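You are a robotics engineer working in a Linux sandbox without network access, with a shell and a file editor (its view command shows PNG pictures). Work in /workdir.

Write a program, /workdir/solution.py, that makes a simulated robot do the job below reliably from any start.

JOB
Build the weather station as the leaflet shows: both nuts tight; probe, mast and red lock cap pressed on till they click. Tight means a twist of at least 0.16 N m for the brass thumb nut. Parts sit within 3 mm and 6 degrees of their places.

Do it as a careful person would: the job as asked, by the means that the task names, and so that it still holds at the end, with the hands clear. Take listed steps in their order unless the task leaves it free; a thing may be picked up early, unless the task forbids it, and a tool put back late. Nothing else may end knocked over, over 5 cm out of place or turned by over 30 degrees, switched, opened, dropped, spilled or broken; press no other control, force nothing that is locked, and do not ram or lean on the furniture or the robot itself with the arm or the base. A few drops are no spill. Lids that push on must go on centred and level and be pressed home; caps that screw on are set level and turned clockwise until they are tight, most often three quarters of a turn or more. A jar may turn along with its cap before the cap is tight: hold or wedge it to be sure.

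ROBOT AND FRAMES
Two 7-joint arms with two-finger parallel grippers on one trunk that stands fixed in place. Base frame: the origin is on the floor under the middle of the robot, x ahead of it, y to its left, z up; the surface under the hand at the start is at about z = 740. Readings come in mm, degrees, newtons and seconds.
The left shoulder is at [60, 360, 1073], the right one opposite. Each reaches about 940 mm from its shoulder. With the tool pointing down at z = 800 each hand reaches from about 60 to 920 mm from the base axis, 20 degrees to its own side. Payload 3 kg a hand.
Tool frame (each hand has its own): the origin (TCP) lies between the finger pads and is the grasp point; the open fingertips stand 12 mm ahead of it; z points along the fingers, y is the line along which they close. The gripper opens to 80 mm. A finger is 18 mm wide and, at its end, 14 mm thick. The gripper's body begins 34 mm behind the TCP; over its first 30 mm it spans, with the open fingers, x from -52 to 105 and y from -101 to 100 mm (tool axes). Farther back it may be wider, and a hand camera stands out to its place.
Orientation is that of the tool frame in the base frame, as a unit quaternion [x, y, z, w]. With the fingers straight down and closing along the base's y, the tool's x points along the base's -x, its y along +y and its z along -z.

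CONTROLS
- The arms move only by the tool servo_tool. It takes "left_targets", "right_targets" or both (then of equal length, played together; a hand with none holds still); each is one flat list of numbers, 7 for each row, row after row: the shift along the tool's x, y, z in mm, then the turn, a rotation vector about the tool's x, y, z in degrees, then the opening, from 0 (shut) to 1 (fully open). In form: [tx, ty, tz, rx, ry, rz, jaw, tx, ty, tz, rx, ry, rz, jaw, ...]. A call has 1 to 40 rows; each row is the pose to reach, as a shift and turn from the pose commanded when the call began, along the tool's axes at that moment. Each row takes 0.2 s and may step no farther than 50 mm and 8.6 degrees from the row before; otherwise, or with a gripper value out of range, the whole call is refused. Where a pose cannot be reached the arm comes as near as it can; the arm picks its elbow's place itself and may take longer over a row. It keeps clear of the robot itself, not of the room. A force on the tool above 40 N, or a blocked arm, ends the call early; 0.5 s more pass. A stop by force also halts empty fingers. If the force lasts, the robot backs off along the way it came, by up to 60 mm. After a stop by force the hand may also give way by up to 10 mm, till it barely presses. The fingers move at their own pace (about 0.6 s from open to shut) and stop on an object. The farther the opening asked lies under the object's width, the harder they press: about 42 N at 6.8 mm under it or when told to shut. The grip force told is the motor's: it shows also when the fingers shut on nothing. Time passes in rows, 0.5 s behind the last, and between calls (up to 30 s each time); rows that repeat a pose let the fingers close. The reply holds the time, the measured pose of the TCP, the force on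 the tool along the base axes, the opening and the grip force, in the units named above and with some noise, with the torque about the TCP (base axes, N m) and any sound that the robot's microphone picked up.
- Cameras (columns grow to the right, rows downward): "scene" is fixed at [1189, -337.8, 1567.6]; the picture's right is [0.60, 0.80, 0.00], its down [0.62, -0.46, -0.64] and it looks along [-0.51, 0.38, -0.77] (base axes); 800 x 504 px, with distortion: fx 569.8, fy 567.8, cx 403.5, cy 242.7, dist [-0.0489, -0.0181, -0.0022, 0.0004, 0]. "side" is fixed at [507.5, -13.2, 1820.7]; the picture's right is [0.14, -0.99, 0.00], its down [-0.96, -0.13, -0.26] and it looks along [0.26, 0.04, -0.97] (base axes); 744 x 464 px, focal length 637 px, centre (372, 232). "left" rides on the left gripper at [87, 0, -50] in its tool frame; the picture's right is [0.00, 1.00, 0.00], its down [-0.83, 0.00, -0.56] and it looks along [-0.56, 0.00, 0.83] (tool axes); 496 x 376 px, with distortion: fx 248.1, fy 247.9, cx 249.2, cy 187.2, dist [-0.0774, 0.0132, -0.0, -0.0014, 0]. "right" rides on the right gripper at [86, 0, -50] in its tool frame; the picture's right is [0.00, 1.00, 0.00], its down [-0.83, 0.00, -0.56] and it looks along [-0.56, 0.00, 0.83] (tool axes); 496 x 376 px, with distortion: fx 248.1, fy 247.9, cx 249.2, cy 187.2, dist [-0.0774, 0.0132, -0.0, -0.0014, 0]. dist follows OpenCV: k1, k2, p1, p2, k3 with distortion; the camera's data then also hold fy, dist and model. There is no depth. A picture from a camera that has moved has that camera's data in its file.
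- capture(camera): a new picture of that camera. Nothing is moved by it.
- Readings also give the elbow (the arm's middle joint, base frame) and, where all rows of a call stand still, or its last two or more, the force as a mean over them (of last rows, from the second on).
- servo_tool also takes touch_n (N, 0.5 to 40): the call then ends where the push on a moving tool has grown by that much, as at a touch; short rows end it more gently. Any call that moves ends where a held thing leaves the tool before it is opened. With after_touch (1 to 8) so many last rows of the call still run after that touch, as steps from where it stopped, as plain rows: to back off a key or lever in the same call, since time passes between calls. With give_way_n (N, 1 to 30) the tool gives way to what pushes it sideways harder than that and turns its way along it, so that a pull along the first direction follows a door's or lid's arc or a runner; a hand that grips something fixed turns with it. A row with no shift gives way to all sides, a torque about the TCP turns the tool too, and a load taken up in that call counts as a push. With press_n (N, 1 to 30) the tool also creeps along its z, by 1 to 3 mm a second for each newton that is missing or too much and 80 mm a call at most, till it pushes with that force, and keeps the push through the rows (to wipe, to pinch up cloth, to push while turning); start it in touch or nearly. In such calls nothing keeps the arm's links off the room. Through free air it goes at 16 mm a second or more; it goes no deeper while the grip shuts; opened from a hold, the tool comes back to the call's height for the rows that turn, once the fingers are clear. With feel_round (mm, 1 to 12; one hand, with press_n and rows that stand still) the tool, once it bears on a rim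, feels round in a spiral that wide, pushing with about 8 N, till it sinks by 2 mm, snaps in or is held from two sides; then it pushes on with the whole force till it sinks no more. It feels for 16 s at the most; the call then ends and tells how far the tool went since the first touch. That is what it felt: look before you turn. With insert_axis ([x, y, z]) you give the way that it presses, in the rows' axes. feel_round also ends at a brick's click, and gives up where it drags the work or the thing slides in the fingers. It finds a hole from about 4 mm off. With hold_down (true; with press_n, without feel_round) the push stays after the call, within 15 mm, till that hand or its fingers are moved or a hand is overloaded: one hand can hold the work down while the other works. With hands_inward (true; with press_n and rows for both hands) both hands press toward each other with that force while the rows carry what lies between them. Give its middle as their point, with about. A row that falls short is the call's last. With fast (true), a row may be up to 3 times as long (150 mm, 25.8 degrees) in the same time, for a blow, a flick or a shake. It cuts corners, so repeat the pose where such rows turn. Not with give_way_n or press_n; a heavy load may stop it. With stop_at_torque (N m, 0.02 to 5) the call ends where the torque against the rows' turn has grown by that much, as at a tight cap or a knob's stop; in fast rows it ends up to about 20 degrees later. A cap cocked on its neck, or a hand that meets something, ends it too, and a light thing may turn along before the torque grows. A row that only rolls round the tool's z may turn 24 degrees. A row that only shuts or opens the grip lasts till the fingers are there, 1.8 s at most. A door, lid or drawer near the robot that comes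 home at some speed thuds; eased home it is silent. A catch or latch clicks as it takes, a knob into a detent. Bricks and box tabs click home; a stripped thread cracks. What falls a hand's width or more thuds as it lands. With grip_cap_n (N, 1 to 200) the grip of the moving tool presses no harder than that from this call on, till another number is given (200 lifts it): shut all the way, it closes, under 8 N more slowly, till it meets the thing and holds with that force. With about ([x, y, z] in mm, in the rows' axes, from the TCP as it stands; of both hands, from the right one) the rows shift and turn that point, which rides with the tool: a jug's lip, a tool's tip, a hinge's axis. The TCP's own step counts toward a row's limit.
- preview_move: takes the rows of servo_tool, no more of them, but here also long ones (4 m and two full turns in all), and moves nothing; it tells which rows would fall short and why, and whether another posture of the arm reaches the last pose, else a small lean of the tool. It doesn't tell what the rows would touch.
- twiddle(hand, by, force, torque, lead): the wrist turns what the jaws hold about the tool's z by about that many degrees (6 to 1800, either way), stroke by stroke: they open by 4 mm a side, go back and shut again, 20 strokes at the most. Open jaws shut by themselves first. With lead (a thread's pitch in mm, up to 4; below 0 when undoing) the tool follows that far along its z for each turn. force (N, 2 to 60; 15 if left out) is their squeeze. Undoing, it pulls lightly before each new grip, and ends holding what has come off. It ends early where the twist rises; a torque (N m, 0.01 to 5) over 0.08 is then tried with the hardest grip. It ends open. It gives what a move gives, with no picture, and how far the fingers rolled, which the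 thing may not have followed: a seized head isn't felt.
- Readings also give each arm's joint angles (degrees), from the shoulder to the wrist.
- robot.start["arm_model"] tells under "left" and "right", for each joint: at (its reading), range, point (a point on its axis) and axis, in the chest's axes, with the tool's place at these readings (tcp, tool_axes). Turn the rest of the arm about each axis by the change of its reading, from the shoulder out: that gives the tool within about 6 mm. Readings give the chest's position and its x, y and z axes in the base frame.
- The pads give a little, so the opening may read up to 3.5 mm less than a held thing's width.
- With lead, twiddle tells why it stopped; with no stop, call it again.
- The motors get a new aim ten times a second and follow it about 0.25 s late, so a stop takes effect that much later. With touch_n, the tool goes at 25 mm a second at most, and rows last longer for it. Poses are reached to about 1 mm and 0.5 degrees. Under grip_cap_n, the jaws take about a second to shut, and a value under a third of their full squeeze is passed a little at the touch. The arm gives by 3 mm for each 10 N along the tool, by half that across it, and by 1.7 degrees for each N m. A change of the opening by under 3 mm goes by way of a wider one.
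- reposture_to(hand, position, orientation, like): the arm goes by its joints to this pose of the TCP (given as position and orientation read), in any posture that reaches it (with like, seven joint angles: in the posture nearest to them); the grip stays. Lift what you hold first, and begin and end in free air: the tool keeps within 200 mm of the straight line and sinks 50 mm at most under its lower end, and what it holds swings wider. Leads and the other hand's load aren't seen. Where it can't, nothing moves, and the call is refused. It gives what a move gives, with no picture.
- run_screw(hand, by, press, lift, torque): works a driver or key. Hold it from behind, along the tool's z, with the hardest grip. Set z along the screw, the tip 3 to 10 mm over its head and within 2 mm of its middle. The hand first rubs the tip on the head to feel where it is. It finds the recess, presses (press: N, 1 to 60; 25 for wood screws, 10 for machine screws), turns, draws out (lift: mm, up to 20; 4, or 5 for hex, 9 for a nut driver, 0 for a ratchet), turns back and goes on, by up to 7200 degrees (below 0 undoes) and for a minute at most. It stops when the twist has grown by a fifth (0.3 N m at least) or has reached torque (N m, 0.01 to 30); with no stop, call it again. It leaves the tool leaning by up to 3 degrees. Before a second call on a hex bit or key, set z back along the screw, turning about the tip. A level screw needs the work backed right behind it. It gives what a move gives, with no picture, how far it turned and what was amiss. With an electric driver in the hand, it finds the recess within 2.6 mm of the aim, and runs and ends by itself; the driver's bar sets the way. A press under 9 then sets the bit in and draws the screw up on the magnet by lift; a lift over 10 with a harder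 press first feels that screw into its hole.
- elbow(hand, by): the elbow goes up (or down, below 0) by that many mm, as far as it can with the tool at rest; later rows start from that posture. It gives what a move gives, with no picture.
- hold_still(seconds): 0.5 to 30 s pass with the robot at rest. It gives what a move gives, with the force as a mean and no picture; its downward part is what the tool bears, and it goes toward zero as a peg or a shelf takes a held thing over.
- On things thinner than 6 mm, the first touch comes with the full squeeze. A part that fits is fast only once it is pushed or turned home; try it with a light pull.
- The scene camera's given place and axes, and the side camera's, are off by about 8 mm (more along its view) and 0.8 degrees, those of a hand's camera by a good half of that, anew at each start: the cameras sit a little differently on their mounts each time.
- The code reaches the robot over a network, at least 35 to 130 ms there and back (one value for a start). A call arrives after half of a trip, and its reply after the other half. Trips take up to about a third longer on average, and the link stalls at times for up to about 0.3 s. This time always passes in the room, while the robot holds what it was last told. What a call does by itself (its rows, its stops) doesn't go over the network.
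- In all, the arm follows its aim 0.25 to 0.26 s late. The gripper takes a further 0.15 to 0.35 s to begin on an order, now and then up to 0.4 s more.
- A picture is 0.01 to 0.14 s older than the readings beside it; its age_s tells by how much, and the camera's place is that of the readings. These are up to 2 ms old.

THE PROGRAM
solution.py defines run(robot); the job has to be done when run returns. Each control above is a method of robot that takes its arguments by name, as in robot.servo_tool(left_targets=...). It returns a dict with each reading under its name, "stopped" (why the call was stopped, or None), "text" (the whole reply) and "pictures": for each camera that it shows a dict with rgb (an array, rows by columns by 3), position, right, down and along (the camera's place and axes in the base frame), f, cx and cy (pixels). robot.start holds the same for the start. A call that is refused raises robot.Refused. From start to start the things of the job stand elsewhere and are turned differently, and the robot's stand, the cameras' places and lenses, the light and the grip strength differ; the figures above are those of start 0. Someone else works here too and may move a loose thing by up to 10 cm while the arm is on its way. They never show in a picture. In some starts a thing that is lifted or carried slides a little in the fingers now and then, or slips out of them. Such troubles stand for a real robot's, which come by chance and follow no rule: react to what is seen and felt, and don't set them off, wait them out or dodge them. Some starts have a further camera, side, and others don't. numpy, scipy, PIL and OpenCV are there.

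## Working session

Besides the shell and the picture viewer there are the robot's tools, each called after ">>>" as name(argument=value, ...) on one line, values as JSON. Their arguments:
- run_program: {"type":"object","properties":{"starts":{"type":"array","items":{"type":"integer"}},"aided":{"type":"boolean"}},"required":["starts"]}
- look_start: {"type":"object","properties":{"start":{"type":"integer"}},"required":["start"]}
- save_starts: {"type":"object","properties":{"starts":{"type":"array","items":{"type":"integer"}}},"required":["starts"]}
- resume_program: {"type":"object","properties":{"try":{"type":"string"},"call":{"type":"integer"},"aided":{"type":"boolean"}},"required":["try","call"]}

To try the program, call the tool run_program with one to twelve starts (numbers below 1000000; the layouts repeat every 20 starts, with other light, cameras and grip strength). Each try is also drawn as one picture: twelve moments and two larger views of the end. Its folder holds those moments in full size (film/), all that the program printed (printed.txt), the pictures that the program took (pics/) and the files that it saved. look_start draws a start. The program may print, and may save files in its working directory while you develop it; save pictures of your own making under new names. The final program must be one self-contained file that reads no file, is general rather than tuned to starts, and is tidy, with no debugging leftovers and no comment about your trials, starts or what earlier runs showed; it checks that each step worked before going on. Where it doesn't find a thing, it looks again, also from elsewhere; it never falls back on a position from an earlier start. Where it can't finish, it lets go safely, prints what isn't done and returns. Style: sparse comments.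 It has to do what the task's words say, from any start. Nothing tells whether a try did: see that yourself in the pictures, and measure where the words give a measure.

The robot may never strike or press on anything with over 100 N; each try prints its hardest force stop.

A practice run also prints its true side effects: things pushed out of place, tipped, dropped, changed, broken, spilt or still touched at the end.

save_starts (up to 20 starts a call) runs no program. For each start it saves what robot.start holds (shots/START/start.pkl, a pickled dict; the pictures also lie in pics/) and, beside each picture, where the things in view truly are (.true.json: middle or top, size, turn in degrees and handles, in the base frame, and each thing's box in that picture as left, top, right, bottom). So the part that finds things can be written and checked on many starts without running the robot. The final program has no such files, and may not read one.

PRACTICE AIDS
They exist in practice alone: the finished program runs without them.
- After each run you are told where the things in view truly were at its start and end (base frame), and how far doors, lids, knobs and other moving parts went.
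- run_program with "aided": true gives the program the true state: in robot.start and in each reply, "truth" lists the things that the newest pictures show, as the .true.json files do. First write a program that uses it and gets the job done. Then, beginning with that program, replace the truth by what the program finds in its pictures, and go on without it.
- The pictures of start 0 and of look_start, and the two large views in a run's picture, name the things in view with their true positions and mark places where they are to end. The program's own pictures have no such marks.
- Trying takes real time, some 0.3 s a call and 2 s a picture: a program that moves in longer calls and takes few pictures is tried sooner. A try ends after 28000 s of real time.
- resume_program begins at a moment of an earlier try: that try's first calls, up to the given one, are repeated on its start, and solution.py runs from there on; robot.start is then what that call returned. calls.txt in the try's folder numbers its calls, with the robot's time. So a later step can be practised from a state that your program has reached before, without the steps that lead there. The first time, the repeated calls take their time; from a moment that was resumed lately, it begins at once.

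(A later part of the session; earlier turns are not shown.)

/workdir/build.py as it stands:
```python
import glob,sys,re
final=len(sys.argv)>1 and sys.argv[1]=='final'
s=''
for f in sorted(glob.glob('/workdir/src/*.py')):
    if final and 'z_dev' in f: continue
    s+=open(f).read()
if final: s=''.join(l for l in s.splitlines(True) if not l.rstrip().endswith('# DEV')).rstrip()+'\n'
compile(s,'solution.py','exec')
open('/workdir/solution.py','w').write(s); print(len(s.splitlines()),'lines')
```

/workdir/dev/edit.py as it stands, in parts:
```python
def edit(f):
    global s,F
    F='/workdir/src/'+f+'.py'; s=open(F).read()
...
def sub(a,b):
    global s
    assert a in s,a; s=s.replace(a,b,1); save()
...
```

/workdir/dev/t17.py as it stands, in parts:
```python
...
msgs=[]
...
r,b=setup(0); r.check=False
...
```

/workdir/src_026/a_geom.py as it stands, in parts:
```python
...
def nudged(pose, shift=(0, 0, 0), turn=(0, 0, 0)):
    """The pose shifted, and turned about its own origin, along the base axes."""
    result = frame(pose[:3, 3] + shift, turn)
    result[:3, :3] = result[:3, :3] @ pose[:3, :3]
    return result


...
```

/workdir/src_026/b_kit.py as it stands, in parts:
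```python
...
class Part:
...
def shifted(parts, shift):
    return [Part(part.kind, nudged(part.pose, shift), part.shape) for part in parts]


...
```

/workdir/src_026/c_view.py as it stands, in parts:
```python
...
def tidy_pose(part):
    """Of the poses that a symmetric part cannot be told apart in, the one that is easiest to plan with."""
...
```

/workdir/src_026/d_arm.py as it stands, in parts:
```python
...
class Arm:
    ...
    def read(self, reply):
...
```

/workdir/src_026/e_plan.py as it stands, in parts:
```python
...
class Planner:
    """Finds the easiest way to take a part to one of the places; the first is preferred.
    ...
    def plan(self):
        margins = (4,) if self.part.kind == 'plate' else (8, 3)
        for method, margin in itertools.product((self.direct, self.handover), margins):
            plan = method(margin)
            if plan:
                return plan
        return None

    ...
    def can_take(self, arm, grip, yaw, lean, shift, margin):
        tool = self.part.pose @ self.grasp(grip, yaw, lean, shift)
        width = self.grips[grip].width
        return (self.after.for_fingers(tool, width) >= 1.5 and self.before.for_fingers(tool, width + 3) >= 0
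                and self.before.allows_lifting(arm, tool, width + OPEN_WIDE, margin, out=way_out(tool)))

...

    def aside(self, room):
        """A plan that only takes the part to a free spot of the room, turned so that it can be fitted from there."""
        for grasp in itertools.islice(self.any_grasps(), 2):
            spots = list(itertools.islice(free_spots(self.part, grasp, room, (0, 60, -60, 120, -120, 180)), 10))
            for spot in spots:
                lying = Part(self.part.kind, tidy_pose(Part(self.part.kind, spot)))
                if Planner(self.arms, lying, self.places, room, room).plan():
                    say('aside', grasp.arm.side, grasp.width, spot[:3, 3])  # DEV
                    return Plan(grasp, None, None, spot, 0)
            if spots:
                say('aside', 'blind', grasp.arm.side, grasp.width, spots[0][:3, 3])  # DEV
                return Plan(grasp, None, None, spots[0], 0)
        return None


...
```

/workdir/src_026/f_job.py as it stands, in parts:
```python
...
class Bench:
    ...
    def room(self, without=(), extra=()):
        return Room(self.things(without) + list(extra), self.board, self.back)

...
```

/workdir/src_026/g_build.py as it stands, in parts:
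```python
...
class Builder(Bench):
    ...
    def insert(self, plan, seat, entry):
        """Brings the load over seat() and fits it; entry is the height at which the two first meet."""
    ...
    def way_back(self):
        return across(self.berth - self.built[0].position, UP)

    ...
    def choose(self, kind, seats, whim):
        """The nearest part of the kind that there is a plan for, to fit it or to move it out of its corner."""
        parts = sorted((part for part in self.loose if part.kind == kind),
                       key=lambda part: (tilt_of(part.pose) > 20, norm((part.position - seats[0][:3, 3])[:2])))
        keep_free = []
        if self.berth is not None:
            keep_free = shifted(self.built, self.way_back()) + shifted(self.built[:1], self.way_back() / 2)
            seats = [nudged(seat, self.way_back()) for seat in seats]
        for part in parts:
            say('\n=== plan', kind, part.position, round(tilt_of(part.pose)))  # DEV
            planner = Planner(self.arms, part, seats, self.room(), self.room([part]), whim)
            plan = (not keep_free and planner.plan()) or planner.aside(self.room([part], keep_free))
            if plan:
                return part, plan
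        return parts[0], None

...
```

```bash
cd /workdir && cat dev/t17.py && echo ------- && cat dev/fake.py 2>/dev/null | head -220; ls dev
```

```text
from fake import *
import h
msgs=[]
h.say=lambda *a: msgs.append(' '.join(f'{x:.0f}' if isinstance(x,float) else str(x) for x in a)) if a[0] in('direct','TROUBLE','handover','aside','carry','STRAIN') else 0
h.hunt=h.fit=h.likeness=lambda *a,**k:0
kinds=sys.argv[1].split(','); N=int(sys.argv[2]); rng=np.random.default_rng(int(sys.argv[3]) if len(sys.argv)>3 else 0)
r,b=setup(0); r.check=False
class V: pose=np.eye(4)
for a in b.arms: a.look=lambda:V
b.search=lambda *a:0
mount=b.mount; done=set()
def test(kind,base,places,entry):
    if kind in kinds and kind not in done:
        done.add(kind)
        part=min((p for p in b.loose if p.kind==kind),key=lambda p:norm(p.position-base.position)); home=part.pose
        others=[p for p in b.loose if p.kind==kind and p is not part]
        for p in others: b.loose.remove(p); b.holders.append(p)
        for n in range(N):
            rests=resting_poses(kind); k=n%len(rests)
            while True:
                s=rng.uniform(); xy=(home[:2,3]*s+b.built[0].position[:2]*(1-s))+rng.normal(0,45,2)
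                part.pose=at(*xy,749,rng.uniform(0,360))@rests[k]; part.pose=tidy_pose(part)
                if not overlaps(part,b.things([part])) and b.room([part]).for_part(part,nudged(part.pose,.5*UP))>0.2 and xy[0]<890 and xy[0]>615: break
            t=time.time(); r.check=True; r.worst=(99,''); r.unreach=0; r.eases=0; r.strain=(0,); msgs.clear(); p0=part.middle
            try:
                mount(kind,base,places,entry); q=b.built.pop(); b.loose.append(q)
            except Stuck as e: msgs.append('STUCK '+str(e)); b.left.load=b.right.load=None
            print(kind,k,p0[:2].round(),[m[:95 if m[0] in 'hS' else 42] for i,m in enumerate(msgs) if i+1==len(msgs) or not msgs[i+1].startswith('aside')][:6],'worst',r.worst[0],r.worst[-1],'unreach',r.unreach,'eases',r.eases,'strain',float(r.strain[0]),r.strain[1:] if r.strain[0]>1.5 else '','cpu',round(time.time()-t),flush=True)
            r.check=False
        part.pose=home
        for p in others: b.loose.append(p); b.holders.remove(p)
        if done==set(kinds): sys.exit()
    return mount(kind,base,places,entry)
b.mount=test
for k in b.build(): pass
-------
from h import *
class Fake:
    class Refused(Exception): pass
    def __init__(s,i):
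        s.start=start(i); s.T={}; s.op={}; s.t=0; s.worst=(99,''); s.rows=0
        for h in ('left','right'):
            T=frame(s.start[h+'_position']); T[:3,:3]=Rotation.from_quat(s.start[h+'_orientation']).as_matrix(); s.T[h]=T; s.op[h]=80
        s.q={h:np.array(s.start[h+'_joint angles']) for h in s.T}; s.L={h:Linkage(s.start,h,s.T[h]) for h in s.T}; s.eases=0; s.calls=0; s.strain=(0,)
    def reply(s,stopped=None,text=''):
        r=dict(stopped=stopped,text=text,time_s=s.t)
        for h in s.T:
            r.update({h+'_position':s.T[h][:3,3],h+'_orientation':Rotation.from_matrix(s.T[h][:3,:3]).as_quat(),h+'_ft_force':[0,0,0],h+'_moment':[0,0,0],h+'_opening':s.op[h],h+'_joint angles':s.q[h]})
        return r
    def reposture_to(s,hand,like,position,orientation):
        T=frame(position); T[:3,:3]=Rotation.from_quat(orientation).as_matrix(); s.T[hand]=T; q=np.array(like)
        for _ in range(3): q=s.L[hand].towards(q,T)
        s.q[hand]=q; s.eases+=1; s.t+=1.5; return s.reply()
    def servo_tool(s,left_targets=None,right_targets=None,**o):
        h='left' if left_targets else 'right'; R=np.reshape(left_targets or right_targets,(-1,7)); T0=s.T[h]; prev=np.eye(4); arm=getattr(s.b,h)
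        for r in R:
            F=frame(r[:3],r[3:6]); d=inv(prev)@F; prev=F; tn=turn_of(d)
            assert norm(d[:3,3])<=50 and (norm(tn)<=8.6 or (norm(tn[:2])<.01 and norm(tn)<=24)),(r,d)
            s.T[h]=T0@F; s.t+=.2; s.q[h]=s.L[h].towards(s.q[h],s.T[h]); s.strain=max(s.strain,(round(s.L[h].strain(s.q[h]),2),h,s.q[h].round().tolist()))
            if not arm.reaches(s.T[h]): s.unreach+=1
            if s.check and len(R)>5 and not o and (arm.load or s.op[h]>0 and arm.jaw>0):
                room=s.b.room([arm.load]); c=min(room.for_palm(arm,s.T[h]),room.for_fingers(s.T[h],s.op[h]),room.for_part(arm.load,s.T[h]@arm.hold) if arm.load else 99)
                s.worst=min(s.worst,(round(c,1),h,s.T[h][:3,3].round().tolist()))
        s.t+=.6; s.calls+=1; j=R[-1,6]*80
        s.op[h]=max(j,s.width[h]) if j<20 else j
        if 'stop_at_torque' in o:
            s.strokes+=1
            if s.strokes>16: return s.reply('the torque grew')
        return s.reply(None,'heard: snap' if 'press_n' in o or o.get('touch_n',0)>15 else '')
def setup(i,quiet=True):
    global say,log
    r=Fake(i); b=Builder(r); r.b=b; r.width={'left':0,'right':0}; r.strokes=0; r.unreach=0; r.check=True; P=kit_parts(i)
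    b.built=[P[0]]; b.loose=P[1:]; b.holders=[holder_of(p) for p in P if p.kind in HOLDERS]; b.back=max(p.cloud()[:,0].max() for p in P)+60; b.board=P[0].pose@at(0,-35)
    b.survey=lambda:0; b.track=lambda *a,**k:True; b.track_station=lambda *a,**k:True; b.check_hold=lambda *a:0
    def confirm(arm,part,seat): arm.shift(50*UP,step=20); part.pose=seat(); r.strokes=0; r.width['left']=22; return True
    b.confirm=confirm
    c=b.close_on
    def close_on(g,p): r.width[g.arm.side]=g.width; c(g,p)
    b.close_on=close_on
    for a in b.arms: a.look=lambda:None
    return r,b
import h as _h
_h.log=lambda *a:0
P0.pkl
X.pkl
base0.py
cal.pkl
cal1.pkl
cal12.pkl
cal13.pkl
cal14.pkl
cal16.pkl
cal19.pkl
cal5.pkl
cal8.pkl
ch.py
crop.py
dimfit.py
drift.py
drops.py
edit.py
el.py
exp1.py
exp2.py
exp3.py
exp4.py
exp5.py
exp6.py
exp7.py
exp8.py
fake.py
h.py
m1.py
m2.py
m3.py
meas.py
mounts.py
ov.py
scenes.pkl
t1.py
t10.py
t11.py
t12.py
t13.py
t14.py
t15.py
t16.py
t17.py
t2.py
t20.py
t21.py
t22.py
t23.py
t3.py
t30.py
t31.py
t4.py
t40.py
t41.py
t42.py
t5.py
t6.py
t7.py
t8.py
t9.py
walls.py
x_drops.py
x_elbow.py
x_nut.py
x_slip.py
x_under.py
```

```bash
cd /workdir/dev && cat h.py | head -40; cat > /tmp/t17v.py <<'EOF'
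import re
s=open('/workdir/dev/t17.py').read()
s=s.replace("h.hunt=h.fit","_s=h.say\nimport os\ndef _v(*a):\n    _s(*a)\n    if a[0] in('direct','TROUBLE','handover','aside','carry','STRAIN') and os.environ.get('V'): print('   ',round(time.time()-T0),msgs[-1][:150],flush=True)\nh.say=_v; T0=time.time()\nh.hunt=h.fit")
s=s.replace("            t=time.time(); r.check=True;","            if n<int(os.environ.get('FROM',0)): continue\n            t=time.time(); r.check=True;")
open('/workdir/dev/t17.py','w').write(s)
EOF
python3 /tmp/t17v.py; cd /workdir && python3 build.py && cd dev && V=1 FROM=3 timeout 240 python3 t17.py probe 4
```

```text
import os; os.environ["OMP_NUM_THREADS"]=os.environ["OPENBLAS_NUM_THREADS"]="1"
import sys,json,glob,pickle,os,time
import numpy as np,cv2
np.set_printoptions(precision=2,suppress=True,linewidth=200)
for _f in sorted(glob.glob('/workdir/src/*.py')): exec(compile(open(_f).read(),_f,'exec'))
def loadpic(f):
    d=json.load(open(f[:-4]+'.json')); d['rgb']=cv2.imread(f)[...,::-1].copy(); return d
def start(i): return pickle.load(open(f'/workdir/shots/{i%20}/start.pkl','rb'))
def truth(i):
    out=[]
    for f in sorted(glob.glob(f'/workdir/shots/{i%20}/pics/*.true.json')):
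        for t in json.load(open(f))['things']:
            if not any(t['name']==o['name'] and t['centre']==o['centre'] for o in out): out.append(t)
    return out
KIND={'station foot':('foot',69.5),'louvre plate':('plate',8),'shield roof':('roof',6),'rotor bearing':('bearing',3),'rotor hub':('hub',6),'wind cup':('cup',6),'humidity probe':('probe',16),'brass thumb nut':('nut',6),'rotor mast':('mast',30),'lock cap':('cap',12)}
def true_parts(i):
    out=[]
    for t in truth(i):
        if t['name'] not in KIND: continue
        k,h=KIND[t['name']]; T=at(*t['centre'],t['yaw'])@at(0,0,-h)
        if k=='foot': T[2,3]=749
        if k=='cup': T=T@at(-29,-3,0)@frame(turn=(0,2,0))
        out.append(Part(k,T))
    return out
def cams(i):
    s=start(i); out={}
    for h in ('left','right'):
        T=frame(s[h+'_position']); T[:3,:3]=Rotation.from_quat(s[h+'_orientation']).as_matrix()
        out[h]=Camera(inv(T)@camera_pose(s['pictures'][h]))
    return out
def views(run,cam,opening=80):
    out={}
    for f in sorted(glob.glob(f'/workdir/runs/{run}/pics/*.png')):
        n=os.path.basename(f)[:-4]; h=n.split('_')[1]
        if h in cam:
            p=loadpic(f); v=View(p,cam[h],camera_pose(p)@inv(cam[h].mount),opening); v.raw=p['rgb']; v.hand=h; v.name=n; out[n]=v
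    return out
def draw(v,parts,things=(),sc=4,pad=12,full=False,gamma=0.6,extra=None):
    P=[v.outline(p,things)[0] for p in parts]+([extra] if extra is not None else [])
    uv=v.project(np.vstack(P))
2226 lines
    0 carry [-32   0   0] left [-42.  -0. 117.] 0
    9 carry [-25.98 -15.     0.  ] left [-42.  -0. 117.] 0
```

```bash
cd /workdir/dev && cat > /tmp/w.py <<'EOF'
import faulthandler,sys
faulthandler.dump_traceback_later(35,repeat=True)
sys.argv=['t17.py','probe','4']
sys.path.insert(0,'/workdir/dev')
exec(open('/workdir/dev/t17.py').read())
EOF
V=1 FROM=3 timeout 110 python3 /tmp/w.py 2>&1 | grep -v "site-packages\|dist-packages" | cut -c1-150
```

```text
    0 carry [-32   0   0] left [-42.  -0. 117.] 0
    9 carry [-25.98 -15.     0.  ] left [-42.  -0. 117.] 0
Timeout (0:00:35)!
Thread 0x00007ff713eae780 (most recent call first):
  File "/workdir/src/a_geom.py", line 203 in gap
  File "/workdir/src/e_plan.py", line 64 in for_palm
  File "/workdir/src/e_plan.py", line 71 in allows
  File "/workdir/src/e_plan.py", line 74 in <genexpr>
  File "/workdir/src/e_plan.py", line 74 in allows_lifting
  File "/workdir/src/e_plan.py", line 189 in release_height
  File "/workdir/src/e_plan.py", line 228 in puts
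  File "/workdir/src/e_plan.py", line 257 in handover
  File "/workdir/src/e_plan.py", line 161 in plan
  File "/workdir/src/e_plan.py", line 320 in aside
  File "/workdir/src/g_build.py", line 269 in choose
  File "/workdir/src/g_build.py", line 293 in mount
  File "<string>", line 33 in test
  File "/workdir/src/g_build.py", line 400 in build
  File "<string>", line 42 in <module>
  File "/tmp/w.py", line 5 in <module>
Timeout (0:00:35)!
Thread 0x00007ff713eae780 (most recent call first):
  File "/workdir/src/e_plan.py", line 46 in near
  File "/workdir/src/e_plan.py", line 52 in for_fingers
  File "/workdir/src/e_plan.py", line 71 in allows
  File "/workdir/src/e_plan.py", line 74 in <genexpr>
  File "/workdir/src/e_plan.py", line 74 in allows_lifting
  File "/workdir/src/e_plan.py", line 189 in release_height
  File "/workdir/src/e_plan.py", line 228 in puts
  File "/workdir/src/e_plan.py", line 257 in handover
  File "/workdir/src/e_plan.py", line 161 in plan
  File "/workdir/src/e_plan.py", line 320 in aside
  File "/workdir/src/g_build.py", line 269 in choose
  File "/workdir/src/g_build.py", line 293 in mount
  File "<string>", line 33 in test
  File "/workdir/src/g_build.py", line 400 in build
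  File "<string>", line 42 in <module>
  File "/tmp/w.py", line 5 in <module>
Timeout (0:00:35)!
Thread 0x00007ff713eae780 (most recent call first):
  File "/workdir/src/e_plan.py", line 46 in near
  File "/workdir/src/e_plan.py", line 52 in for_fingers
  File "/workdir/src/e_plan.py", line 71 in allows
  File "/workdir/src/e_plan.py", line 74 in <genexpr>
  File "/workdir/src/e_plan.py", line 74 in allows_lifting
  File "/workdir/src/e_plan.py", line 189 in release_height
  File "/workdir/src/e_plan.py", line 228 in puts
  File "/workdir/src/e_plan.py", line 257 in handover
  File "/workdir/src/e_plan.py", line 161 in plan
  File "/workdir/src/e_plan.py", line 320 in aside
  File "/workdir/src/g_build.py", line 269 in choose
  File "/workdir/src/g_build.py", line 293 in mount
  File "<string>", line 33 in test
  File "/workdir/src/g_build.py", line 400 in build
  File "<string>", line 42 in <module>
  File "/tmp/w.py", line 5 in <module>
```

```bash
cd /workdir && cat dev/edit.py && python3 - <<'EOF'
exec(open('dev/edit.py').read())
edit('e_plan')
sub('''    def aside(self, room):
        """A plan that only takes the part to a free spot of the room, turned so that it can be fitted from there."""
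        for grasp''','''    def aside(self, room, later):
        """A plan that only takes the part to a free spot of the room, turned so that it can be fitted in the later one."""
        onward = Planner(self.arms, self.part, self.places, later, later)
        for grasp''')
sub('''                lying = Part(self.part.kind, tidy_pose(Part(self.part.kind, spot)))
                if Planner(self.arms, lying, self.places, room, room).plan():
''','''                onward.part = Part(self.part.kind, tidy_pose(Part(self.part.kind, spot)))
                onward.can_take.cache_clear()
                if onward.plan():
''')
edit('g_build')
sub('''        keep_free = []
        if self.berth is not None:
            keep_free = shifted(self.built, self.way_back()) + shifted(self.built[:1], self.way_back() / 2)
            seats = [nudged(seat, self.way_back()) for seat in seats]
        for part in parts:
''','''        station, keep_free = self.built, []
        if self.berth is not None:
            station = shifted(self.built, self.way_back())
            keep_free = station + shifted(self.built[:1], self.way_back() / 2)
            seats = [nudged(seat, self.way_back()) for seat in seats]
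        for part in parts:
''')
sub('''            plan = (not keep_free and planner.plan()) or planner.aside(self.room([part], keep_free))
''','''            plan = ((not keep_free and planner.plan())
                    or planner.aside(self.room([part], keep_free), self.room([part, *self.built], station)))
''')
EOF
cd dev; (V=1 FROM=3 timeout 500 python3 t17.py probe 8 > /tmp/o1.txt 2>&1 &) ; timeout 500 python3 t17.py nut,bearing,hub 6; cat /tmp/o1.txt
```

```text
def edit(f):
    global s,F
    F='/workdir/src/'+f+'.py'; s=open(F).read()
def save(): open(F,'w').write(s)
def cut(a,b,new):
    global s
    i=s.index(a); j=s.index(b,i) if b else len(s); s=s[:i]+new+s[j:]; save()
def sub(a,b):
    global s
    assert a in s,a; s=s.replace(a,b,1); save()
def add(t):
    global s
    s+=t; save()
nut 0 [695.  89.] ['direct left lean 24 lift 3 yaw -15 60 rele'] worst 6.5 [692.0, 90.0, 811.0] unreach 0 eases 0 strain 0.27  cpu 16
nut 1 [702. 125.] ['handover right cost 82 gap 30 at [693.56 128.27 929.  ] [-0.08  0.79 -0.6 ] [-0.11 -0.98 -0.17]'] worst 14.4 [696.0, 126.0, 796.0] unreach 0 eases 2 strain 1.08  cpu 38
nut 2 [659.  30.] ['direct left lean 90 lift 4 yaw 165 0 relea'] worst 14.1 [715.0, 66.0, 921.0] unreach 0 eases 0 strain 0.82  cpu 2
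nut 3 [663.  89.] ['direct left lean -24 lift 0 yaw 0 -15 rele'] worst 14.1 [756.0, 78.0, 916.0] unreach 0 eases 0 strain 0.8  cpu 3
nut 0 [816.  10.] ['carry [-80.   138.56   0.  ] left [-42.  -', 'aside right 22 [ 645.41 -162.05  749.  ]', 'carry [  80.   -138.56    0.  ] left [-42.', 'direct left lean 6 lift 2 yaw -60 45 relea'] worst 10.3 [677.0, 219.0, 909.0] unreach 0 eases 0 strain 0.93  cpu 31
nut 1 [708. 118.] ['handover left cost 92 gap 21 at [ 660.22 -131.95  929.  ] [-0.16 -0.98 -0.13] [ 0.21  0.8  -0.5'] worst 6.9 [706.0, 119.0, 796.0] unreach 0 eases 2 strain 1.04  cpu 23
bearing 0 [817.  44.] ['carry [-80.   138.56   0.  ] left [ 32.73 ', 'aside left 22 [774.07 363.78 749.  ]', 'carry [  80.   -138.56    0.  ] left [ 32.', 'direct left lean 0 lift 3 yaw 0 45 release'] worst 9.3 [756.0, 38.0, 959.0] unreach 0 eases 0 strain 0.45  cpu 44
bearing 1 [ 796. -126.] ['aside right 23 [ 643.36 -164.88  760.06]', 'direct right lean 54 lift 3 yaw -180 120 r'] worst 5.2 [792.0, -129.0, 797.0] unreach 0 eases 0 strain 1.33  cpu 9
bearing 0 [792. -71.] ['direct right lean 12 lift 4 yaw 75 120 rel'] worst 9.5 [792.0, -72.0, 822.0] unreach 0 eases 0 strain 0.62  cpu 3
bearing 1 [705.  65.] ['carry [ 80.   138.56   0.  ] left [-22.85 ', 'aside right 23 [ 648.47 -160.35  760.06]', 'carry [ -80.   -138.56    0.  ] left [-22.', 'direct left lean 48 lift 4 yaw -180 45 rel'] worst 10.0 [757.0, 69.0, 892.0] unreach 3 eases 0 strain 0.46  cpu 44
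bearing 0 [661.  -4.] ['direct left lean 0 lift 3 yaw -15 30 relea'] worst 10.7 [661.0, -4.0, 793.0] unreach 0 eases 0 strain 0.26  cpu 3
bearing 1 [803. -78.] ['aside right 21 [ 648.91 -162.1   760.06]', 'direct right lean 48 lift 1 yaw -180 105 r'] worst 3.6 [809.0, -82.0, 798.0] unreach 0 eases 2 strain 1.14  cpu 12
hub 0 [ 727. -146.] ['direct right lean 6 lift 0 yaw 15 135 rele'] worst 12.9 [752.0, 13.0, 974.0] unreach 0 eases 0 strain 0.66  cpu 2
hub 0 [ 734. -200.] ['direct right lean 6 lift 0 yaw -105 135 re'] worst 12.8 [753.0, 1.0, 974.0] unreach 0 eases 0 strain 0.66  cpu 3
hub 0 [ 804. -129.] ['direct right lean 6 lift 0 yaw -90 150 rel'] worst 12.9 [765.0, 10.0, 974.0] unreach 0 eases 0 strain 0.69  cpu 3
hub 0 [701. -82.] ['direct right lean 6 lift 0 yaw 135 135 rel'] worst 10.4 [700.0, -82.0, 794.0] unreach 0 eases 0 strain 0.89  cpu 3
hub 0 [ 798. -151.] ['direct right lean 6 lift 0 yaw -105 135 re'] worst 12.9 [764.0, 3.0, 974.0] unreach 0 eases 0 strain 0.55  cpu 2
hub 0 [ 725. -203.] ['direct right lean 6 lift 0 yaw 135 135 rel'] worst 12.9 [753.0, 10.0, 974.0] unreach 0 eases 0 strain 0.75  cpu 3
    1 carry [-32   0   0] left [-42.  -0. 117.] 0
    9 carry [-25.98 -15.     0.  ] left [-42.  -0. 117.] 0
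    18 direct right lean 42 lift 6 yaw -180 105 release 0 cost 50
    18 aside left 24 [ 653.96 -200.67  756.66]
    20 carry [25.98 15.    0.  ] left [-42.  -0. 117.] 0
    28 direct right lean 42 lift 6 yaw -180 105 release 0 cost 57
probe 0 [867.  42.] ['carry [-25.98 -15.     0.  ] left [-42.  -', 'aside left 24 [ 653.96 -200.67  756.66]', 'carry [25.98 15.    0.  ] left [-42.  -0. ', 'direct right lean 42 lift 6 yaw -180 105 r'] worst 4.2 [747.0, 36.0, 850.0] unreach 0 eases 0 strain 0.92  cpu 28
    70 handover right cost 59 gap 16 at [658.56 128.04 869.  ] [ 0.14  0.47 -0.87] [-0.19 -0.89 -0.42]
    70 aside left 46 [643.71 -78.01 756.66]
    98 handover right cost 64 gap 16 at [658.56 128.04 869.  ] [ 0.14  0.47 -0.87] [-0.19 -0.89 -0.42]
probe 0 [825.  60.] ['aside left 46 [643.71 -78.01 756.66]', 'handover right cost 64 gap 16 at [658.56 128.04 869.  ] [ 0.14  0.47 -0.87] [-0.19 -0.89 -0.42]'] worst 4.1 [747.0, 36.0, 854.0] unreach 0 eases 0 strain 1.52 ('left', [60.0, 64.0, -39.0, 98.0, 10.0, -10.0, 42.0]) cpu 71
probe 0 [ 873. -115.] ['STUCK there is no way to grip the probe'] worst 99  unreach 0 eases 0 strain 0.0  cpu 120
    231 direct right lean -78 lift 4 yaw 0 -120 release 0 cost 63
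    231 aside right 18 [ 630.42 -192.18  756.66]
    239 direct right lean -78 lift 4 yaw 0 -120 release 0 cost 66
probe 0 [843. -65.] ['aside right 18 [ 630.42 -192.18  756.66]', 'direct right lean -78 lift 4 yaw 0 -120 re'] worst 4.9 [747.0, 44.0, 846.0] unreach 0 eases 2 strain 1.49  cpu 21
    254 direct right lean -78 lift 4 yaw 0 -120 release 0 cost 57
    254 aside right 15 [ 647.67 -171.18  756.66]
    259 direct right lean -78 lift 4 yaw 0 -120 release 0 cost 61
probe 0 [846. -39.] ['aside right 15 [ 647.67 -171.18  756.66]', 'direct right lean -78 lift 4 yaw 0 -120 re'] worst 4.9 [747.0, 44.0, 846.0] unreach 1 eases 1 strain 1.05  cpu 20
```

```bash
cd /workdir && python3 build.py && cat lg.sh
```

```text
2230 lines
#!/bin/bash
# lg.sh run [from-pattern-count] : log from the Nth plan on
awk -v n=${2:-1} -v m=${3:-999} '/=== plan/{c++} c>=n && c<=m' runs/$1/log.txt | grep -v "^  pic\|^$\|^hold" | sed "s,stops so far: [0-9]*. the hardest at [0-9]* N,," | cut -c1-${4:-200}
```

>>> run_program(starts=[42,43,44,45,48,50])

```text
start 42: the program ran to its end; ended at 928 s after 450 calls; force stops 0; side effects: none; picture: runs/026_start42/film.png
truly, at the start (base frame, mm): station foot middle [785.0, 40.0, 818.0], turned -90.0 degrees; louvre plate middle [665.0, 215.0, 757.0], turned -90.0 degrees; louvre plate middle [755.0, 215.0, 757.0], turned -90.0 degrees; louvre plate middle [845.0, 215.0, 757.0], turned -90.0 degrees; louvre plate middle [665.0, 380.0, 757.0], turned -90.0 degrees; louvre plate middle [755.0, 380.0, 757.0], turned -90.0 degrees; shield roof middle [845.0, 380.0, 755.0], turned -90.0 degrees; rotor bearing middle [760.0, -85.0, 758.0], turned -90.0 degrees; rotor hub middle [755.0, -160.0, 755.0], turned -90.0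 degrees; wind cup middle [673.0, -289.0, 773.0], turned -90.0 degrees; wind cup middle [758.0, -289.0, 773.0], turned -90.0 degrees; wind cup middle [843.0, -289.0, 773.0], turned -90.0 degrees; humidity probe middle [840.0, -85.0, 779.0], turned -90.0 degrees; brass thumb nut middle [665.0, 75.0, 755.0], turned -90.0 degrees; brass thumb nut middle [665.0, 5.0, 755.0], turned -90.0 degrees; rotor mast middle [840.0, -150.0, 791.0], turned -90.0 degrees
truly, at the end (base frame, mm): station foot middle [750.0, 38.0, 818.0], turned -91.0 degrees; louvre plate middle [751.0, 38.0, 804.0], turned -91.0 degrees; louvre plate middle [751.0, 38.0, 787.0], turned -91.0 degrees; louvre plate middle [750.0, 39.0, 821.0], turned -91.0 degrees; louvre plate middle [751.0, 39.0, 855.0], turned -91.0 degrees; louvre plate middle [750.0, 39.0, 838.0], turned -91.0 degrees; shield roof middle [750.0, 39.0, 870.0], turned -91.0 degrees; rotor bearing middle [750.0, 39.0, 920.0], turned -106.0 degrees; rotor hub middle [750.0, 39.0, 930.0], turned -92.0 degrees; wind cup middle [752.0, -8.0, 942.0], turned -92.0 degrees; wind cup middle [709.0, 61.0, 942.0], turned 148.0 degrees; wind cup middle [791.0, 64.0, 942.0], turned 28.0 degrees; humidity probe middle [750.0, 38.0, 793.0], turned -76.0 degrees; brass thumb nut middle [751.0, 80.0, 882.0], turned -117.0 degrees; brass thumb nut middle [750.0, -4.0, 882.0], turned -118.0 degrees; rotor mast middle [750.0, 39.0, 905.0], turned -76.0 degrees
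The weather station is built.

start 43: the program ran to its end; ended at 903 s after 413 calls; force stops 0; side effects: none; picture: runs/026_start43/film.png
truly, at the start (base frame, mm): station foot middle [784.0, 49.0, 818.0], turned -91.0 degrees; louvre plate middle [666.0, 225.0, 757.0], turned -91.0 degrees; louvre plate middle [756.0, 224.0, 757.0], turned -91.0 degrees; louvre plate middle [846.0, 223.0, 757.0], turned -91.0 degrees; louvre plate middle [668.0, 390.0, 757.0], turned -91.0 degrees; louvre plate middle [758.0, 389.0, 757.0], turned -91.0 degrees; shield roof middle [848.0, 388.0, 755.0], turned -91.0 degrees; rotor bearing middle [757.0, -76.0, 758.0], turned -91.0 degrees; rotor hub middle [751.0, -151.0, 755.0], turned -91.0 degrees; wind cup middle [668.0, -279.0, 773.0], turned -91.0 degrees; wind cup middle [753.0, -280.0, 773.0], turned -91.0 degrees; wind cup middle [838.0, -281.0, 773.0], turned -91.0 degrees; humidity probe middle [837.0, -77.0, 779.0], turned -91.0 degrees; brass thumb nut middle [664.0, 85.0, 755.0], turned -91.0 degrees; brass thumb nut middle [663.0, 15.0, 755.0], turned -91.0 degrees; rotor mast middle [836.0, -142.0, 791.0], turned -91.0 degrees
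truly, at the end (base frame, mm): station foot middle [745.0, 45.0, 818.0], turned -86.0 degrees; louvre plate middle [745.0, 45.0, 821.0], turned -86.0 degrees; louvre plate middle [746.0, 46.0, 787.0], turned -86.0 degrees; louvre plate middle [745.0, 45.0, 804.0], turned -86.0 degrees; louvre plate middle [745.0, 46.0, 855.0], turned -86.0 degrees; louvre plate middle [745.0, 45.0, 838.0], turned -86.0 degrees; shield roof middle [745.0, 46.0, 870.0], turned -86.0 degrees; rotor bearing middle [745.0, 46.0, 920.0], turned -101.0 degrees; rotor hub middle [745.0, 46.0, 930.0], turned -86.0 degrees; wind cup middle [751.0, -1.0, 942.0], turned -86.0 degrees; wind cup middle [701.0, 65.0, 942.0], turned 154.0 degrees; wind cup middle [783.0, 75.0, 942.0], turned 34.0 degrees; humidity probe middle [745.0, 45.0, 793.0], turned -72.0 degrees; brass thumb nut middle [742.0, 87.0, 882.0], turned -152.0 degrees; brass thumb nut middle [748.0, 3.0, 882.0], turned -171.0 degrees; rotor mast middle [745.0, 46.0, 905.0], turned -86.0 degrees
The weather station is built.

start 44: the program ran to its end; ended at 1455 s after 582 calls; force stops 0; side effects: none; picture: runs/026_start44/film.png
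truly, at the start (base frame, mm): station foot middle [785.0, 40.0, 818.0], turned -90.0 degrees; louvre plate middle [665.0, 215.0, 757.0], turned -90.0 degrees; louvre plate middle [755.0, 215.0, 757.0], turned -90.0 degrees; louvre plate middle [845.0, 215.0, 757.0], turned -90.0 degrees; louvre plate middle [665.0, 380.0, 757.0], turned -90.0 degrees; louvre plate middle [755.0, 380.0, 757.0], turned -90.0 degrees; shield roof middle [845.0, 380.0, 755.0], turned -90.0 degrees; rotor bearing middle [760.0, -85.0, 758.0], turned -90.0 degrees; rotor hub middle [755.0, -160.0, 755.0], turned -90.0 degrees; wind cup middle [673.0, -289.0, 773.0], turned -90.0 degrees; wind cup middle [758.0, -289.0, 773.0], turned -90.0 degrees; wind cup middle [843.0, -289.0, 773.0], turned -90.0 degrees; humidity probe middle [840.0, -85.0, 779.0], turned -90.0 degrees; brass thumb nut middle [665.0, 75.0, 755.0], turned -90.0 degrees; brass thumb nut middle [665.0, 5.0, 755.0], turned -90.0 degrees; rotor mast middle [840.0, -150.0, 791.0], turned -90.0 degrees
truly, at the end (base frame, mm): station foot middle [752.0, 42.0, 818.0], turned -92.0 degrees; louvre plate middle [752.0, 42.0, 821.0], turned -92.0 degrees; louvre plate middle [752.0, 42.0, 787.0], turned -92.0 degrees; louvre plate middle [751.0, 42.0, 804.0], turned -92.0 degrees; louvre plate middle [752.0, 42.0, 855.0], turned -92.0 degrees; louvre plate middle [752.0, 42.0, 838.0], turned -92.0 degrees; shield roof middle [752.0, 43.0, 870.0], turned -92.0 degrees; rotor bearing middle [752.0, 43.0, 920.0], turned -142.0 degrees; rotor hub middle [752.0, 43.0, 930.0], turned -91.0 degrees; wind cup middle [754.0, -5.0, 942.0], turned -91.0 degrees; wind cup middle [710.0, 64.0, 942.0], turned 149.0 degrees; wind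 cup middle [792.0, 68.0, 942.0], turned 29.0 degrees; humidity probe middle [752.0, 42.0, 793.0], turned -78.0 degrees; brass thumb nut middle [753.0, 84.0, 882.0], turned -108.0 degrees; brass thumb nut middle [750.0, 0.0, 882.0], turned -129.0 degrees; rotor mast middle [752.0, 43.0, 905.0], turned -77.0 degrees
Trying again: the nut slipped out of the fingers
Trying again: the bearing slipped out of the fingers
The weather station is built.

start 45: the program ran to its end; ended at 1285 s after 540 calls; force stops 0; side effects: none; picture: runs/026_start45/film.png
truly, at the start (base frame, mm): station foot middle [790.0, 30.0, 818.0], turned -90.0 degrees; louvre plate middle [669.0, 205.0, 757.0], turned -90.0 degrees; louvre plate middle [759.0, 205.0, 757.0], turned -90.0 degrees; louvre plate middle [849.0, 206.0, 757.0], turned -90.0 degrees; louvre plate middle [668.0, 370.0, 757.0], turned -90.0 degrees; louvre plate middle [758.0, 370.0, 757.0], turned -90.0 degrees; shield roof middle [848.0, 371.0, 755.0], turned -90.0 degrees; rotor bearing middle [766.0, -95.0, 758.0], turned -90.0 degrees; rotor hub middle [761.0, -170.0, 755.0], turned -90.0 degrees; wind cup middle [680.0, -300.0, 773.0], turned -90.0 degrees; wind cup middle [765.0, -299.0, 773.0], turned -90.0 degrees; wind cup middle [850.0, -299.0, 773.0], turned -90.0 degrees; humidity probe middle [846.0, -94.0, 779.0], turned -90.0 degrees; brass thumb nut middle [670.0, 65.0, 755.0], turned -90.0 degrees; brass thumb nut middle [670.0, -5.0, 755.0], turned -90.0 degrees; rotor mast middle [846.0, -159.0, 791.0], turned -90.0 degrees
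truly, at the end (base frame, mm): station foot middle [756.0, 39.0, 818.0], turned -82.0 degrees; louvre plate middle [756.0, 38.0, 804.0], turned -82.0 degrees; louvre plate middle [755.0, 39.0, 787.0], turned -82.0 degrees; louvre plate middle [757.0, 39.0, 821.0], turned -82.0 degrees; louvre plate middle [756.0, 39.0, 855.0], turned -82.0 degrees; louvre plate middle [756.0, 38.0, 838.0], turned -82.0 degrees; shield roof middle [756.0, 40.0, 870.0], turned -82.0 degrees; rotor bearing middle [756.0, 40.0, 920.0], turned -100.0 degrees; rotor hub middle [756.0, 40.0, 930.0], turned -82.0 degrees; wind cup middle [766.0, -7.0, 942.0], turned -82.0 degrees; wind cup middle [711.0, 55.0, 942.0], turned 158.0 degrees; wind cup middle [792.0, 71.0, 942.0], turned 38.0 degrees; humidity probe middle [756.0, 39.0, 793.0], turned -67.0 degrees; brass thumb nut middle [750.0, 80.0, 882.0], turned -149.0 degrees; brass thumb nut middle [762.0, -3.0, 882.0], turned -122.0 degrees; rotor mast middle [756.0, 40.0, 905.0], turned -147.0 degrees
Trying again: the mast does not go on
The weather station is built.

start 48: the program ran to its end; ended at 876 s after 418 calls; force stops 0; side effects: none; picture: runs/026_start48/film.png
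truly, at the start (base frame, mm): station foot middle [788.0, 54.0, 818.0], turned -90.0 degrees; louvre plate middle [669.0, 230.0, 757.0], turned -90.0 degrees; louvre plate middle [759.0, 229.0, 757.0], turned -90.0 degrees; louvre plate middle [849.0, 228.0, 757.0], turned -90.0 degrees; louvre plate middle [670.0, 395.0, 757.0], turned -90.0 degrees; louvre plate middle [760.0, 394.0, 757.0], turned -90.0 degrees; shield roof middle [850.0, 393.0, 755.0], turned -90.0 degrees; rotor bearing middle [762.0, -71.0, 758.0], turned -90.0 degrees; rotor hub middle [756.0, -146.0, 755.0], turned -90.0 degrees; wind cup middle [673.0, -275.0, 773.0], turned -90.0 degrees; wind cup middle [758.0, -276.0, 773.0], turned -90.0 degrees; wind cup middle [843.0, -276.0, 773.0], turned -90.0 degrees; humidity probe middle [842.0, -72.0, 779.0], turned -90.0 degrees; brass thumb nut middle [668.0, 90.0, 755.0], turned -90.0 degrees; brass thumb nut middle [667.0, 20.0, 755.0], turned -90.0 degrees; rotor mast middle [841.0, -137.0, 791.0], turned -90.0 degrees
truly, at the end (base frame, mm): station foot middle [758.0, 55.0, 818.0], turned -90.0 degrees; louvre plate middle [758.0, 55.0, 821.0], turned -90.0 degrees; louvre plate middle [757.0, 55.0, 787.0], turned -90.0 degrees; louvre plate middle [757.0, 55.0, 804.0], turned -90.0 degrees; louvre plate middle [757.0, 55.0, 855.0], turned -90.0 degrees; louvre plate middle [758.0, 55.0, 838.0], turned -90.0 degrees; shield roof middle [757.0, 55.0, 870.0], turned -90.0 degrees; rotor bearing middle [757.0, 55.0, 920.0], turned -90.0 degrees; rotor hub middle [757.0, 55.0, 930.0], turned -90.0 degrees; wind cup middle [797.0, 81.0, 942.0], turned 30.0 degrees; wind cup middle [715.0, 76.0, 942.0], turned 150.0 degrees; wind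 cup middle [760.0, 8.0, 942.0], turned -90.0 degrees; humidity probe middle [758.0, 55.0, 793.0], turned -75.0 degrees; brass thumb nut middle [758.0, 97.0, 882.0], turned -155.0 degrees; brass thumb nut middle [757.0, 13.0, 882.0], turned -173.0 degrees; rotor mast middle [757.0, 55.0, 905.0], turned -79.0 degrees
The weather station is built.

start 50: the program ran to its end; ended at 1211 s after 501 calls; force stops 0; side effects: none; picture: runs/026_start50/film.png
truly, at the start (base frame, mm): station foot middle [784.0, 62.0, 818.0], turned -90.0 degrees; louvre plate middle [665.0, 237.0, 757.0], turned -90.0 degrees; louvre plate middle [755.0, 237.0, 757.0], turned -90.0 degrees; louvre plate middle [845.0, 237.0, 757.0], turned -90.0 degrees; louvre plate middle [665.0, 402.0, 757.0], turned -90.0 degrees; louvre plate middle [755.0, 402.0, 757.0], turned -90.0 degrees; shield roof middle [845.0, 402.0, 755.0], turned -90.0 degrees; rotor bearing middle [759.0, -63.0, 758.0], turned -90.0 degrees; rotor hub middle [754.0, -138.0, 755.0], turned -90.0 degrees; wind cup middle [672.0, -267.0, 773.0], turned -90.0 degrees; wind cup middle [757.0, -267.0, 773.0], turned -90.0 degrees; wind cup middle [842.0, -268.0, 773.0], turned -90.0 degrees; humidity probe middle [839.0, -63.0, 779.0], turned -90.0 degrees; brass thumb nut middle [664.0, 97.0, 755.0], turned -90.0 degrees; brass thumb nut middle [664.0, 27.0, 755.0], turned -90.0 degrees; rotor mast middle [839.0, -128.0, 791.0], turned -90.0 degrees
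truly, at the end (base frame, mm): station foot middle [751.0, 62.0, 818.0], turned -91.0 degrees; louvre plate middle [751.0, 63.0, 821.0], turned -91.0 degrees; louvre plate middle [752.0, 62.0, 787.0], turned -91.0 degrees; louvre plate middle [752.0, 63.0, 804.0], turned -91.0 degrees; louvre plate middle [752.0, 62.0, 855.0], turned -91.0 degrees; louvre plate middle [752.0, 63.0, 838.0], turned -91.0 degrees; shield roof middle [751.0, 62.0, 870.0], turned -91.0 degrees; rotor bearing middle [751.0, 62.0, 920.0], turned -107.0 degrees; rotor hub middle [751.0, 62.0, 930.0], turned -90.0 degrees; wind cup middle [791.0, 88.0, 942.0], turned 30.0 degrees; wind cup middle [709.0, 83.0, 942.0], turned 150.0 degrees; wind cup middle [754.0, 15.0, 942.0], turned -90.0 degrees; humidity probe middle [751.0, 62.0, 793.0], turned -80.0 degrees; brass thumb nut middle [752.0, 104.0, 882.0], turned -156.0 degrees; brass thumb nut middle [751.0, 20.0, 882.0], turned -173.0 degrees; rotor mast middle [751.0, 62.0, 905.0], turned -78.0 degrees
Trying again: the probe slipped out of the fingers
Trying again: the cup slipped out of the fingers
Trying again: the cup has shifted in the fingers
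The weather station is built.
```

View /workdir/runs/026_start45/film.png

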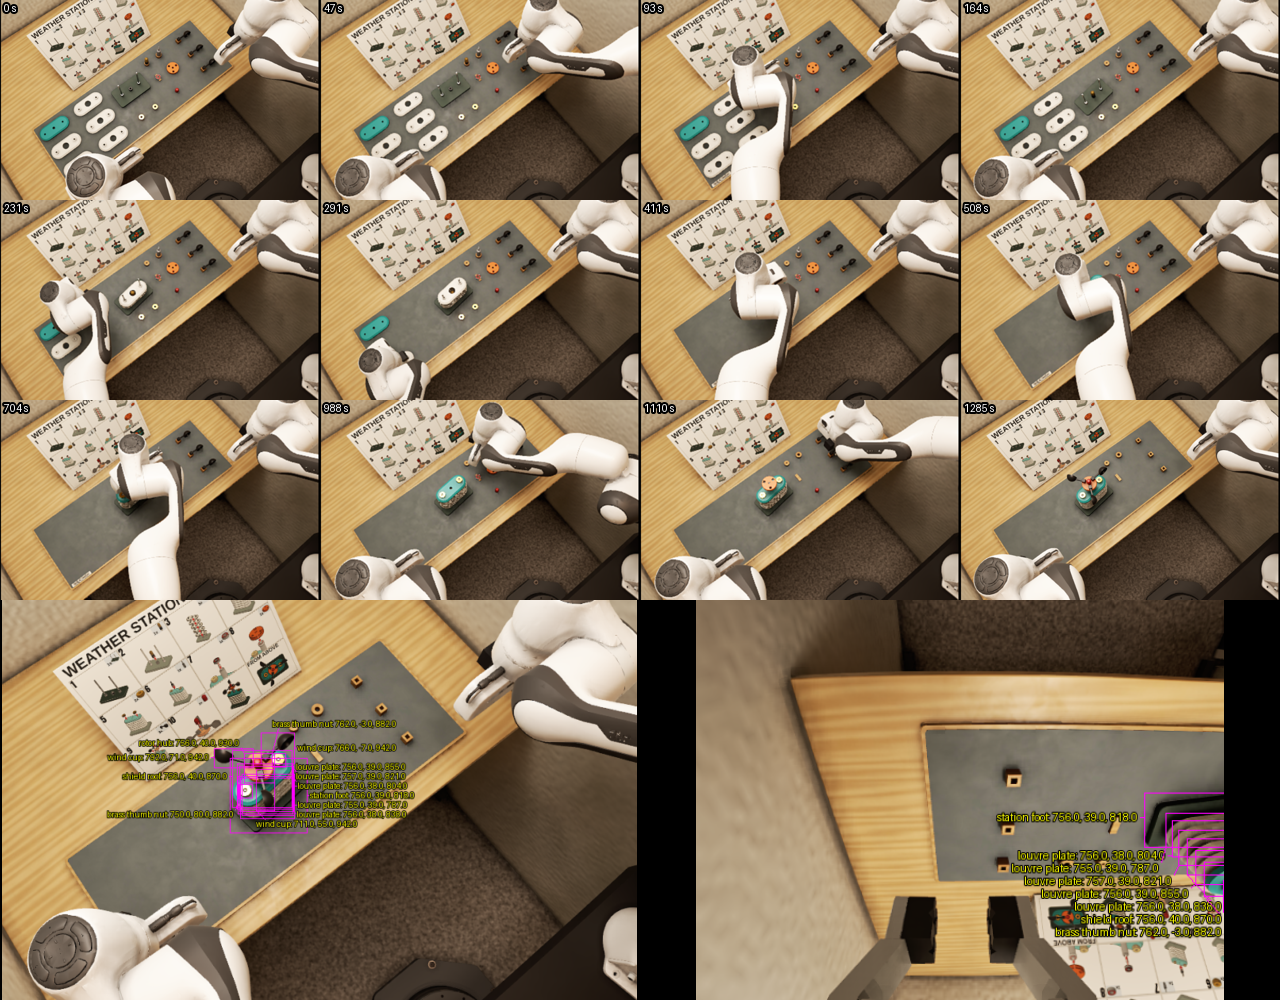

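```bash
cd /workdir; grep -n "carry\|track foot\|TROUBLE\|DONE\|STRAIN\|like=" runs/026_start45/log.txt | cut -c1-150 | head -90
```

```text
64:carry [-36   0   0] left [-42.  -0. 117.] 0
68:track foot 1 [(0.66), (0.66)] [-0.23  0.04  0.  ] -0.23
77:track foot 1 [(0.12), (0.47)] [6.39 3.83 0.  ] 5.48
93:track foot 1 [(0.51), (0.72)] [-2.09 -0.16  0.  ] 1.87
106:track foot 2 [(0.66), (0.66)] [0.11 0.14 0.  ] 0.16
108:DONE probe
124:track foot 2 [(0.51), (0.51)] [ 0.18 -0.3   0.  ] 0.00
136:track foot 3 [(0.55), (0.55)] [0.03 0.1  0.  ] 0.05
138:DONE plate
152:track foot 3 [(0.51), (0.51)] [-0.26  0.06  0.  ] 0.00
164:track foot 4 [(0.51), (0.51)] [ 0.29 -0.21  0.  ] -0.04
166:DONE plate
181:track foot 4 [(0.53), (0.53)] [0.02 0.29 0.  ] 0.00
194:track foot 5 [(0.57), (0.57)] [0.03 0.64 0.  ] 0.06
196:DONE plate
211:track foot 5 [(0.45), (0.47)] [0.29 0.49 0.  ] 0.00
223:track foot 6 [(0.44), (0.44)] [-0.36 -0.94  0.  ] 0.14
225:DONE plate
241:track foot 6 [(0.39), (0.39)] [-0.08 -0.58  0.  ] 0.00
251:track foot 7 [(0.51), (0.51)] [0.6  0.39 0.  ] 0.27
253:DONE plate
268:track foot 7 [(0.42), (0.41)] [-0.4   0.09  0.  ] 0.00
282:track foot 8 [(0.45), (0.48)] [0.58 1.11 0.  ] -0.37
284:DONE roof
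299:track foot 8 [(0.48), (0.48)] [-0.5  -1.36  0.  ] 0.00
312:track foot 9 [(0.51), (0.51)] [-0.04  0.26  0.  ] -0.04
316:track foot 9 [(0.43), (0.43)] [ 0.62 -0.37  0.  ] 0.24
420:track foot 9 [(0.4), (0.52)] [1.16 1.29 0.  ] 0.32
422:DONE nut
438:track foot 9 [(0.51), (0.52)] [-0.6  -0.34  0.  ] 0.00
449:track foot 10 [(0.54), (0.54)] [-0.31 -0.27  0.  ] -0.54
454:track foot 10 [(0.49), (0.48)] [0.59 0.01 0.  ] 0.30
552:track foot 10 [(0.51), (0.5)] [ 0.13 -0.87  0.  ] -1.38
554:DONE nut
571:track foot 10 [(0.54), (0.53)] [-0.86  0.42  0.  ] 0.00
601:track foot 10 [(0.54), (0.54)] [ 0.26 -0.26  0.  ] -0.17
619:track foot 10 [(0.5), (0.5)] [0.51 0.08 0.  ] -0.01
620:track foot 10 [(0.5), (0.5)] [0.51 0.08 0.  ] -0.01
624:track foot 10 [(0.54), (0.54)] [-0.58  0.17  0.  ] 0.05
640:track foot 10 [(0.53), (0.53)] [ 0.35 -0.09  0.  ] 0.10
654:TROUBLE the mast does not go on
669:track foot 10 [(0.63), (0.6)] [0.43 0.37 0.  ] -0.23
732:  1000.9 r 0 like=[ 65.  52. -41.  85. -48.  32. 101.] [758.5 25.8 956.2] e[0.2 0.4 0.1] r0.2 F[0.0 0.6 -1.5] Mz-0.03 op16.9 el-126 q65,51,-41,84,
736:track foot 10 [(0.44), (0.41)] [0.08 0.09 0.  ] 0.00
748:track foot 11 [(0.38), (0.38)] [-0.11  0.5   0.  ] -0.08
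750:DONE mast
764:track foot 11 [(0.44), (0.45)] [-0.67 -0.14  0.  ] 0.00
775:track foot 12 [(0.45), (0.45)] [-0.5  -0.21  0.  ] 0.48
777:DONE bearing
792:track foot 12 [(0.45), (0.45)] [-0.19 -0.28  0.  ] 0.00
803:track foot 13 [(0.41), (0.41)] [-0.2   0.29  0.  ] 0.78
807:DONE hub
822:track foot 13 [(0.45), (0.47)] [0.25 0.49 0.  ] 0.00
838:track foot 14 [(0.37), (0.4)] [-0.89  0.17  0.  ] -2.00
842:DONE cup
859:track foot 14 [(0.32), (0.36)] [-0.7   0.15  0.  ] 0.00
874:track foot 15 [(0.27), (0.36)] [-0.78 -1.    0.  ] 2.61
878:DONE cup
892:track foot 15 [(0.32), (0.37)] [ 0.96 -0.74  0.  ] 0.00
906:track foot 16 [(0.39), (0.4)] [0.07 0.06 0.  ] -0.81
910:DONE cup
926:track foot 16 [(0.27), (0.28)] [ 0.1  -0.17  0.  ] 0.00
939:track foot 17 [(0.3), (0.3)] [ 0.38 -0.49  0.  ] -0.39
942:DONE cap
```

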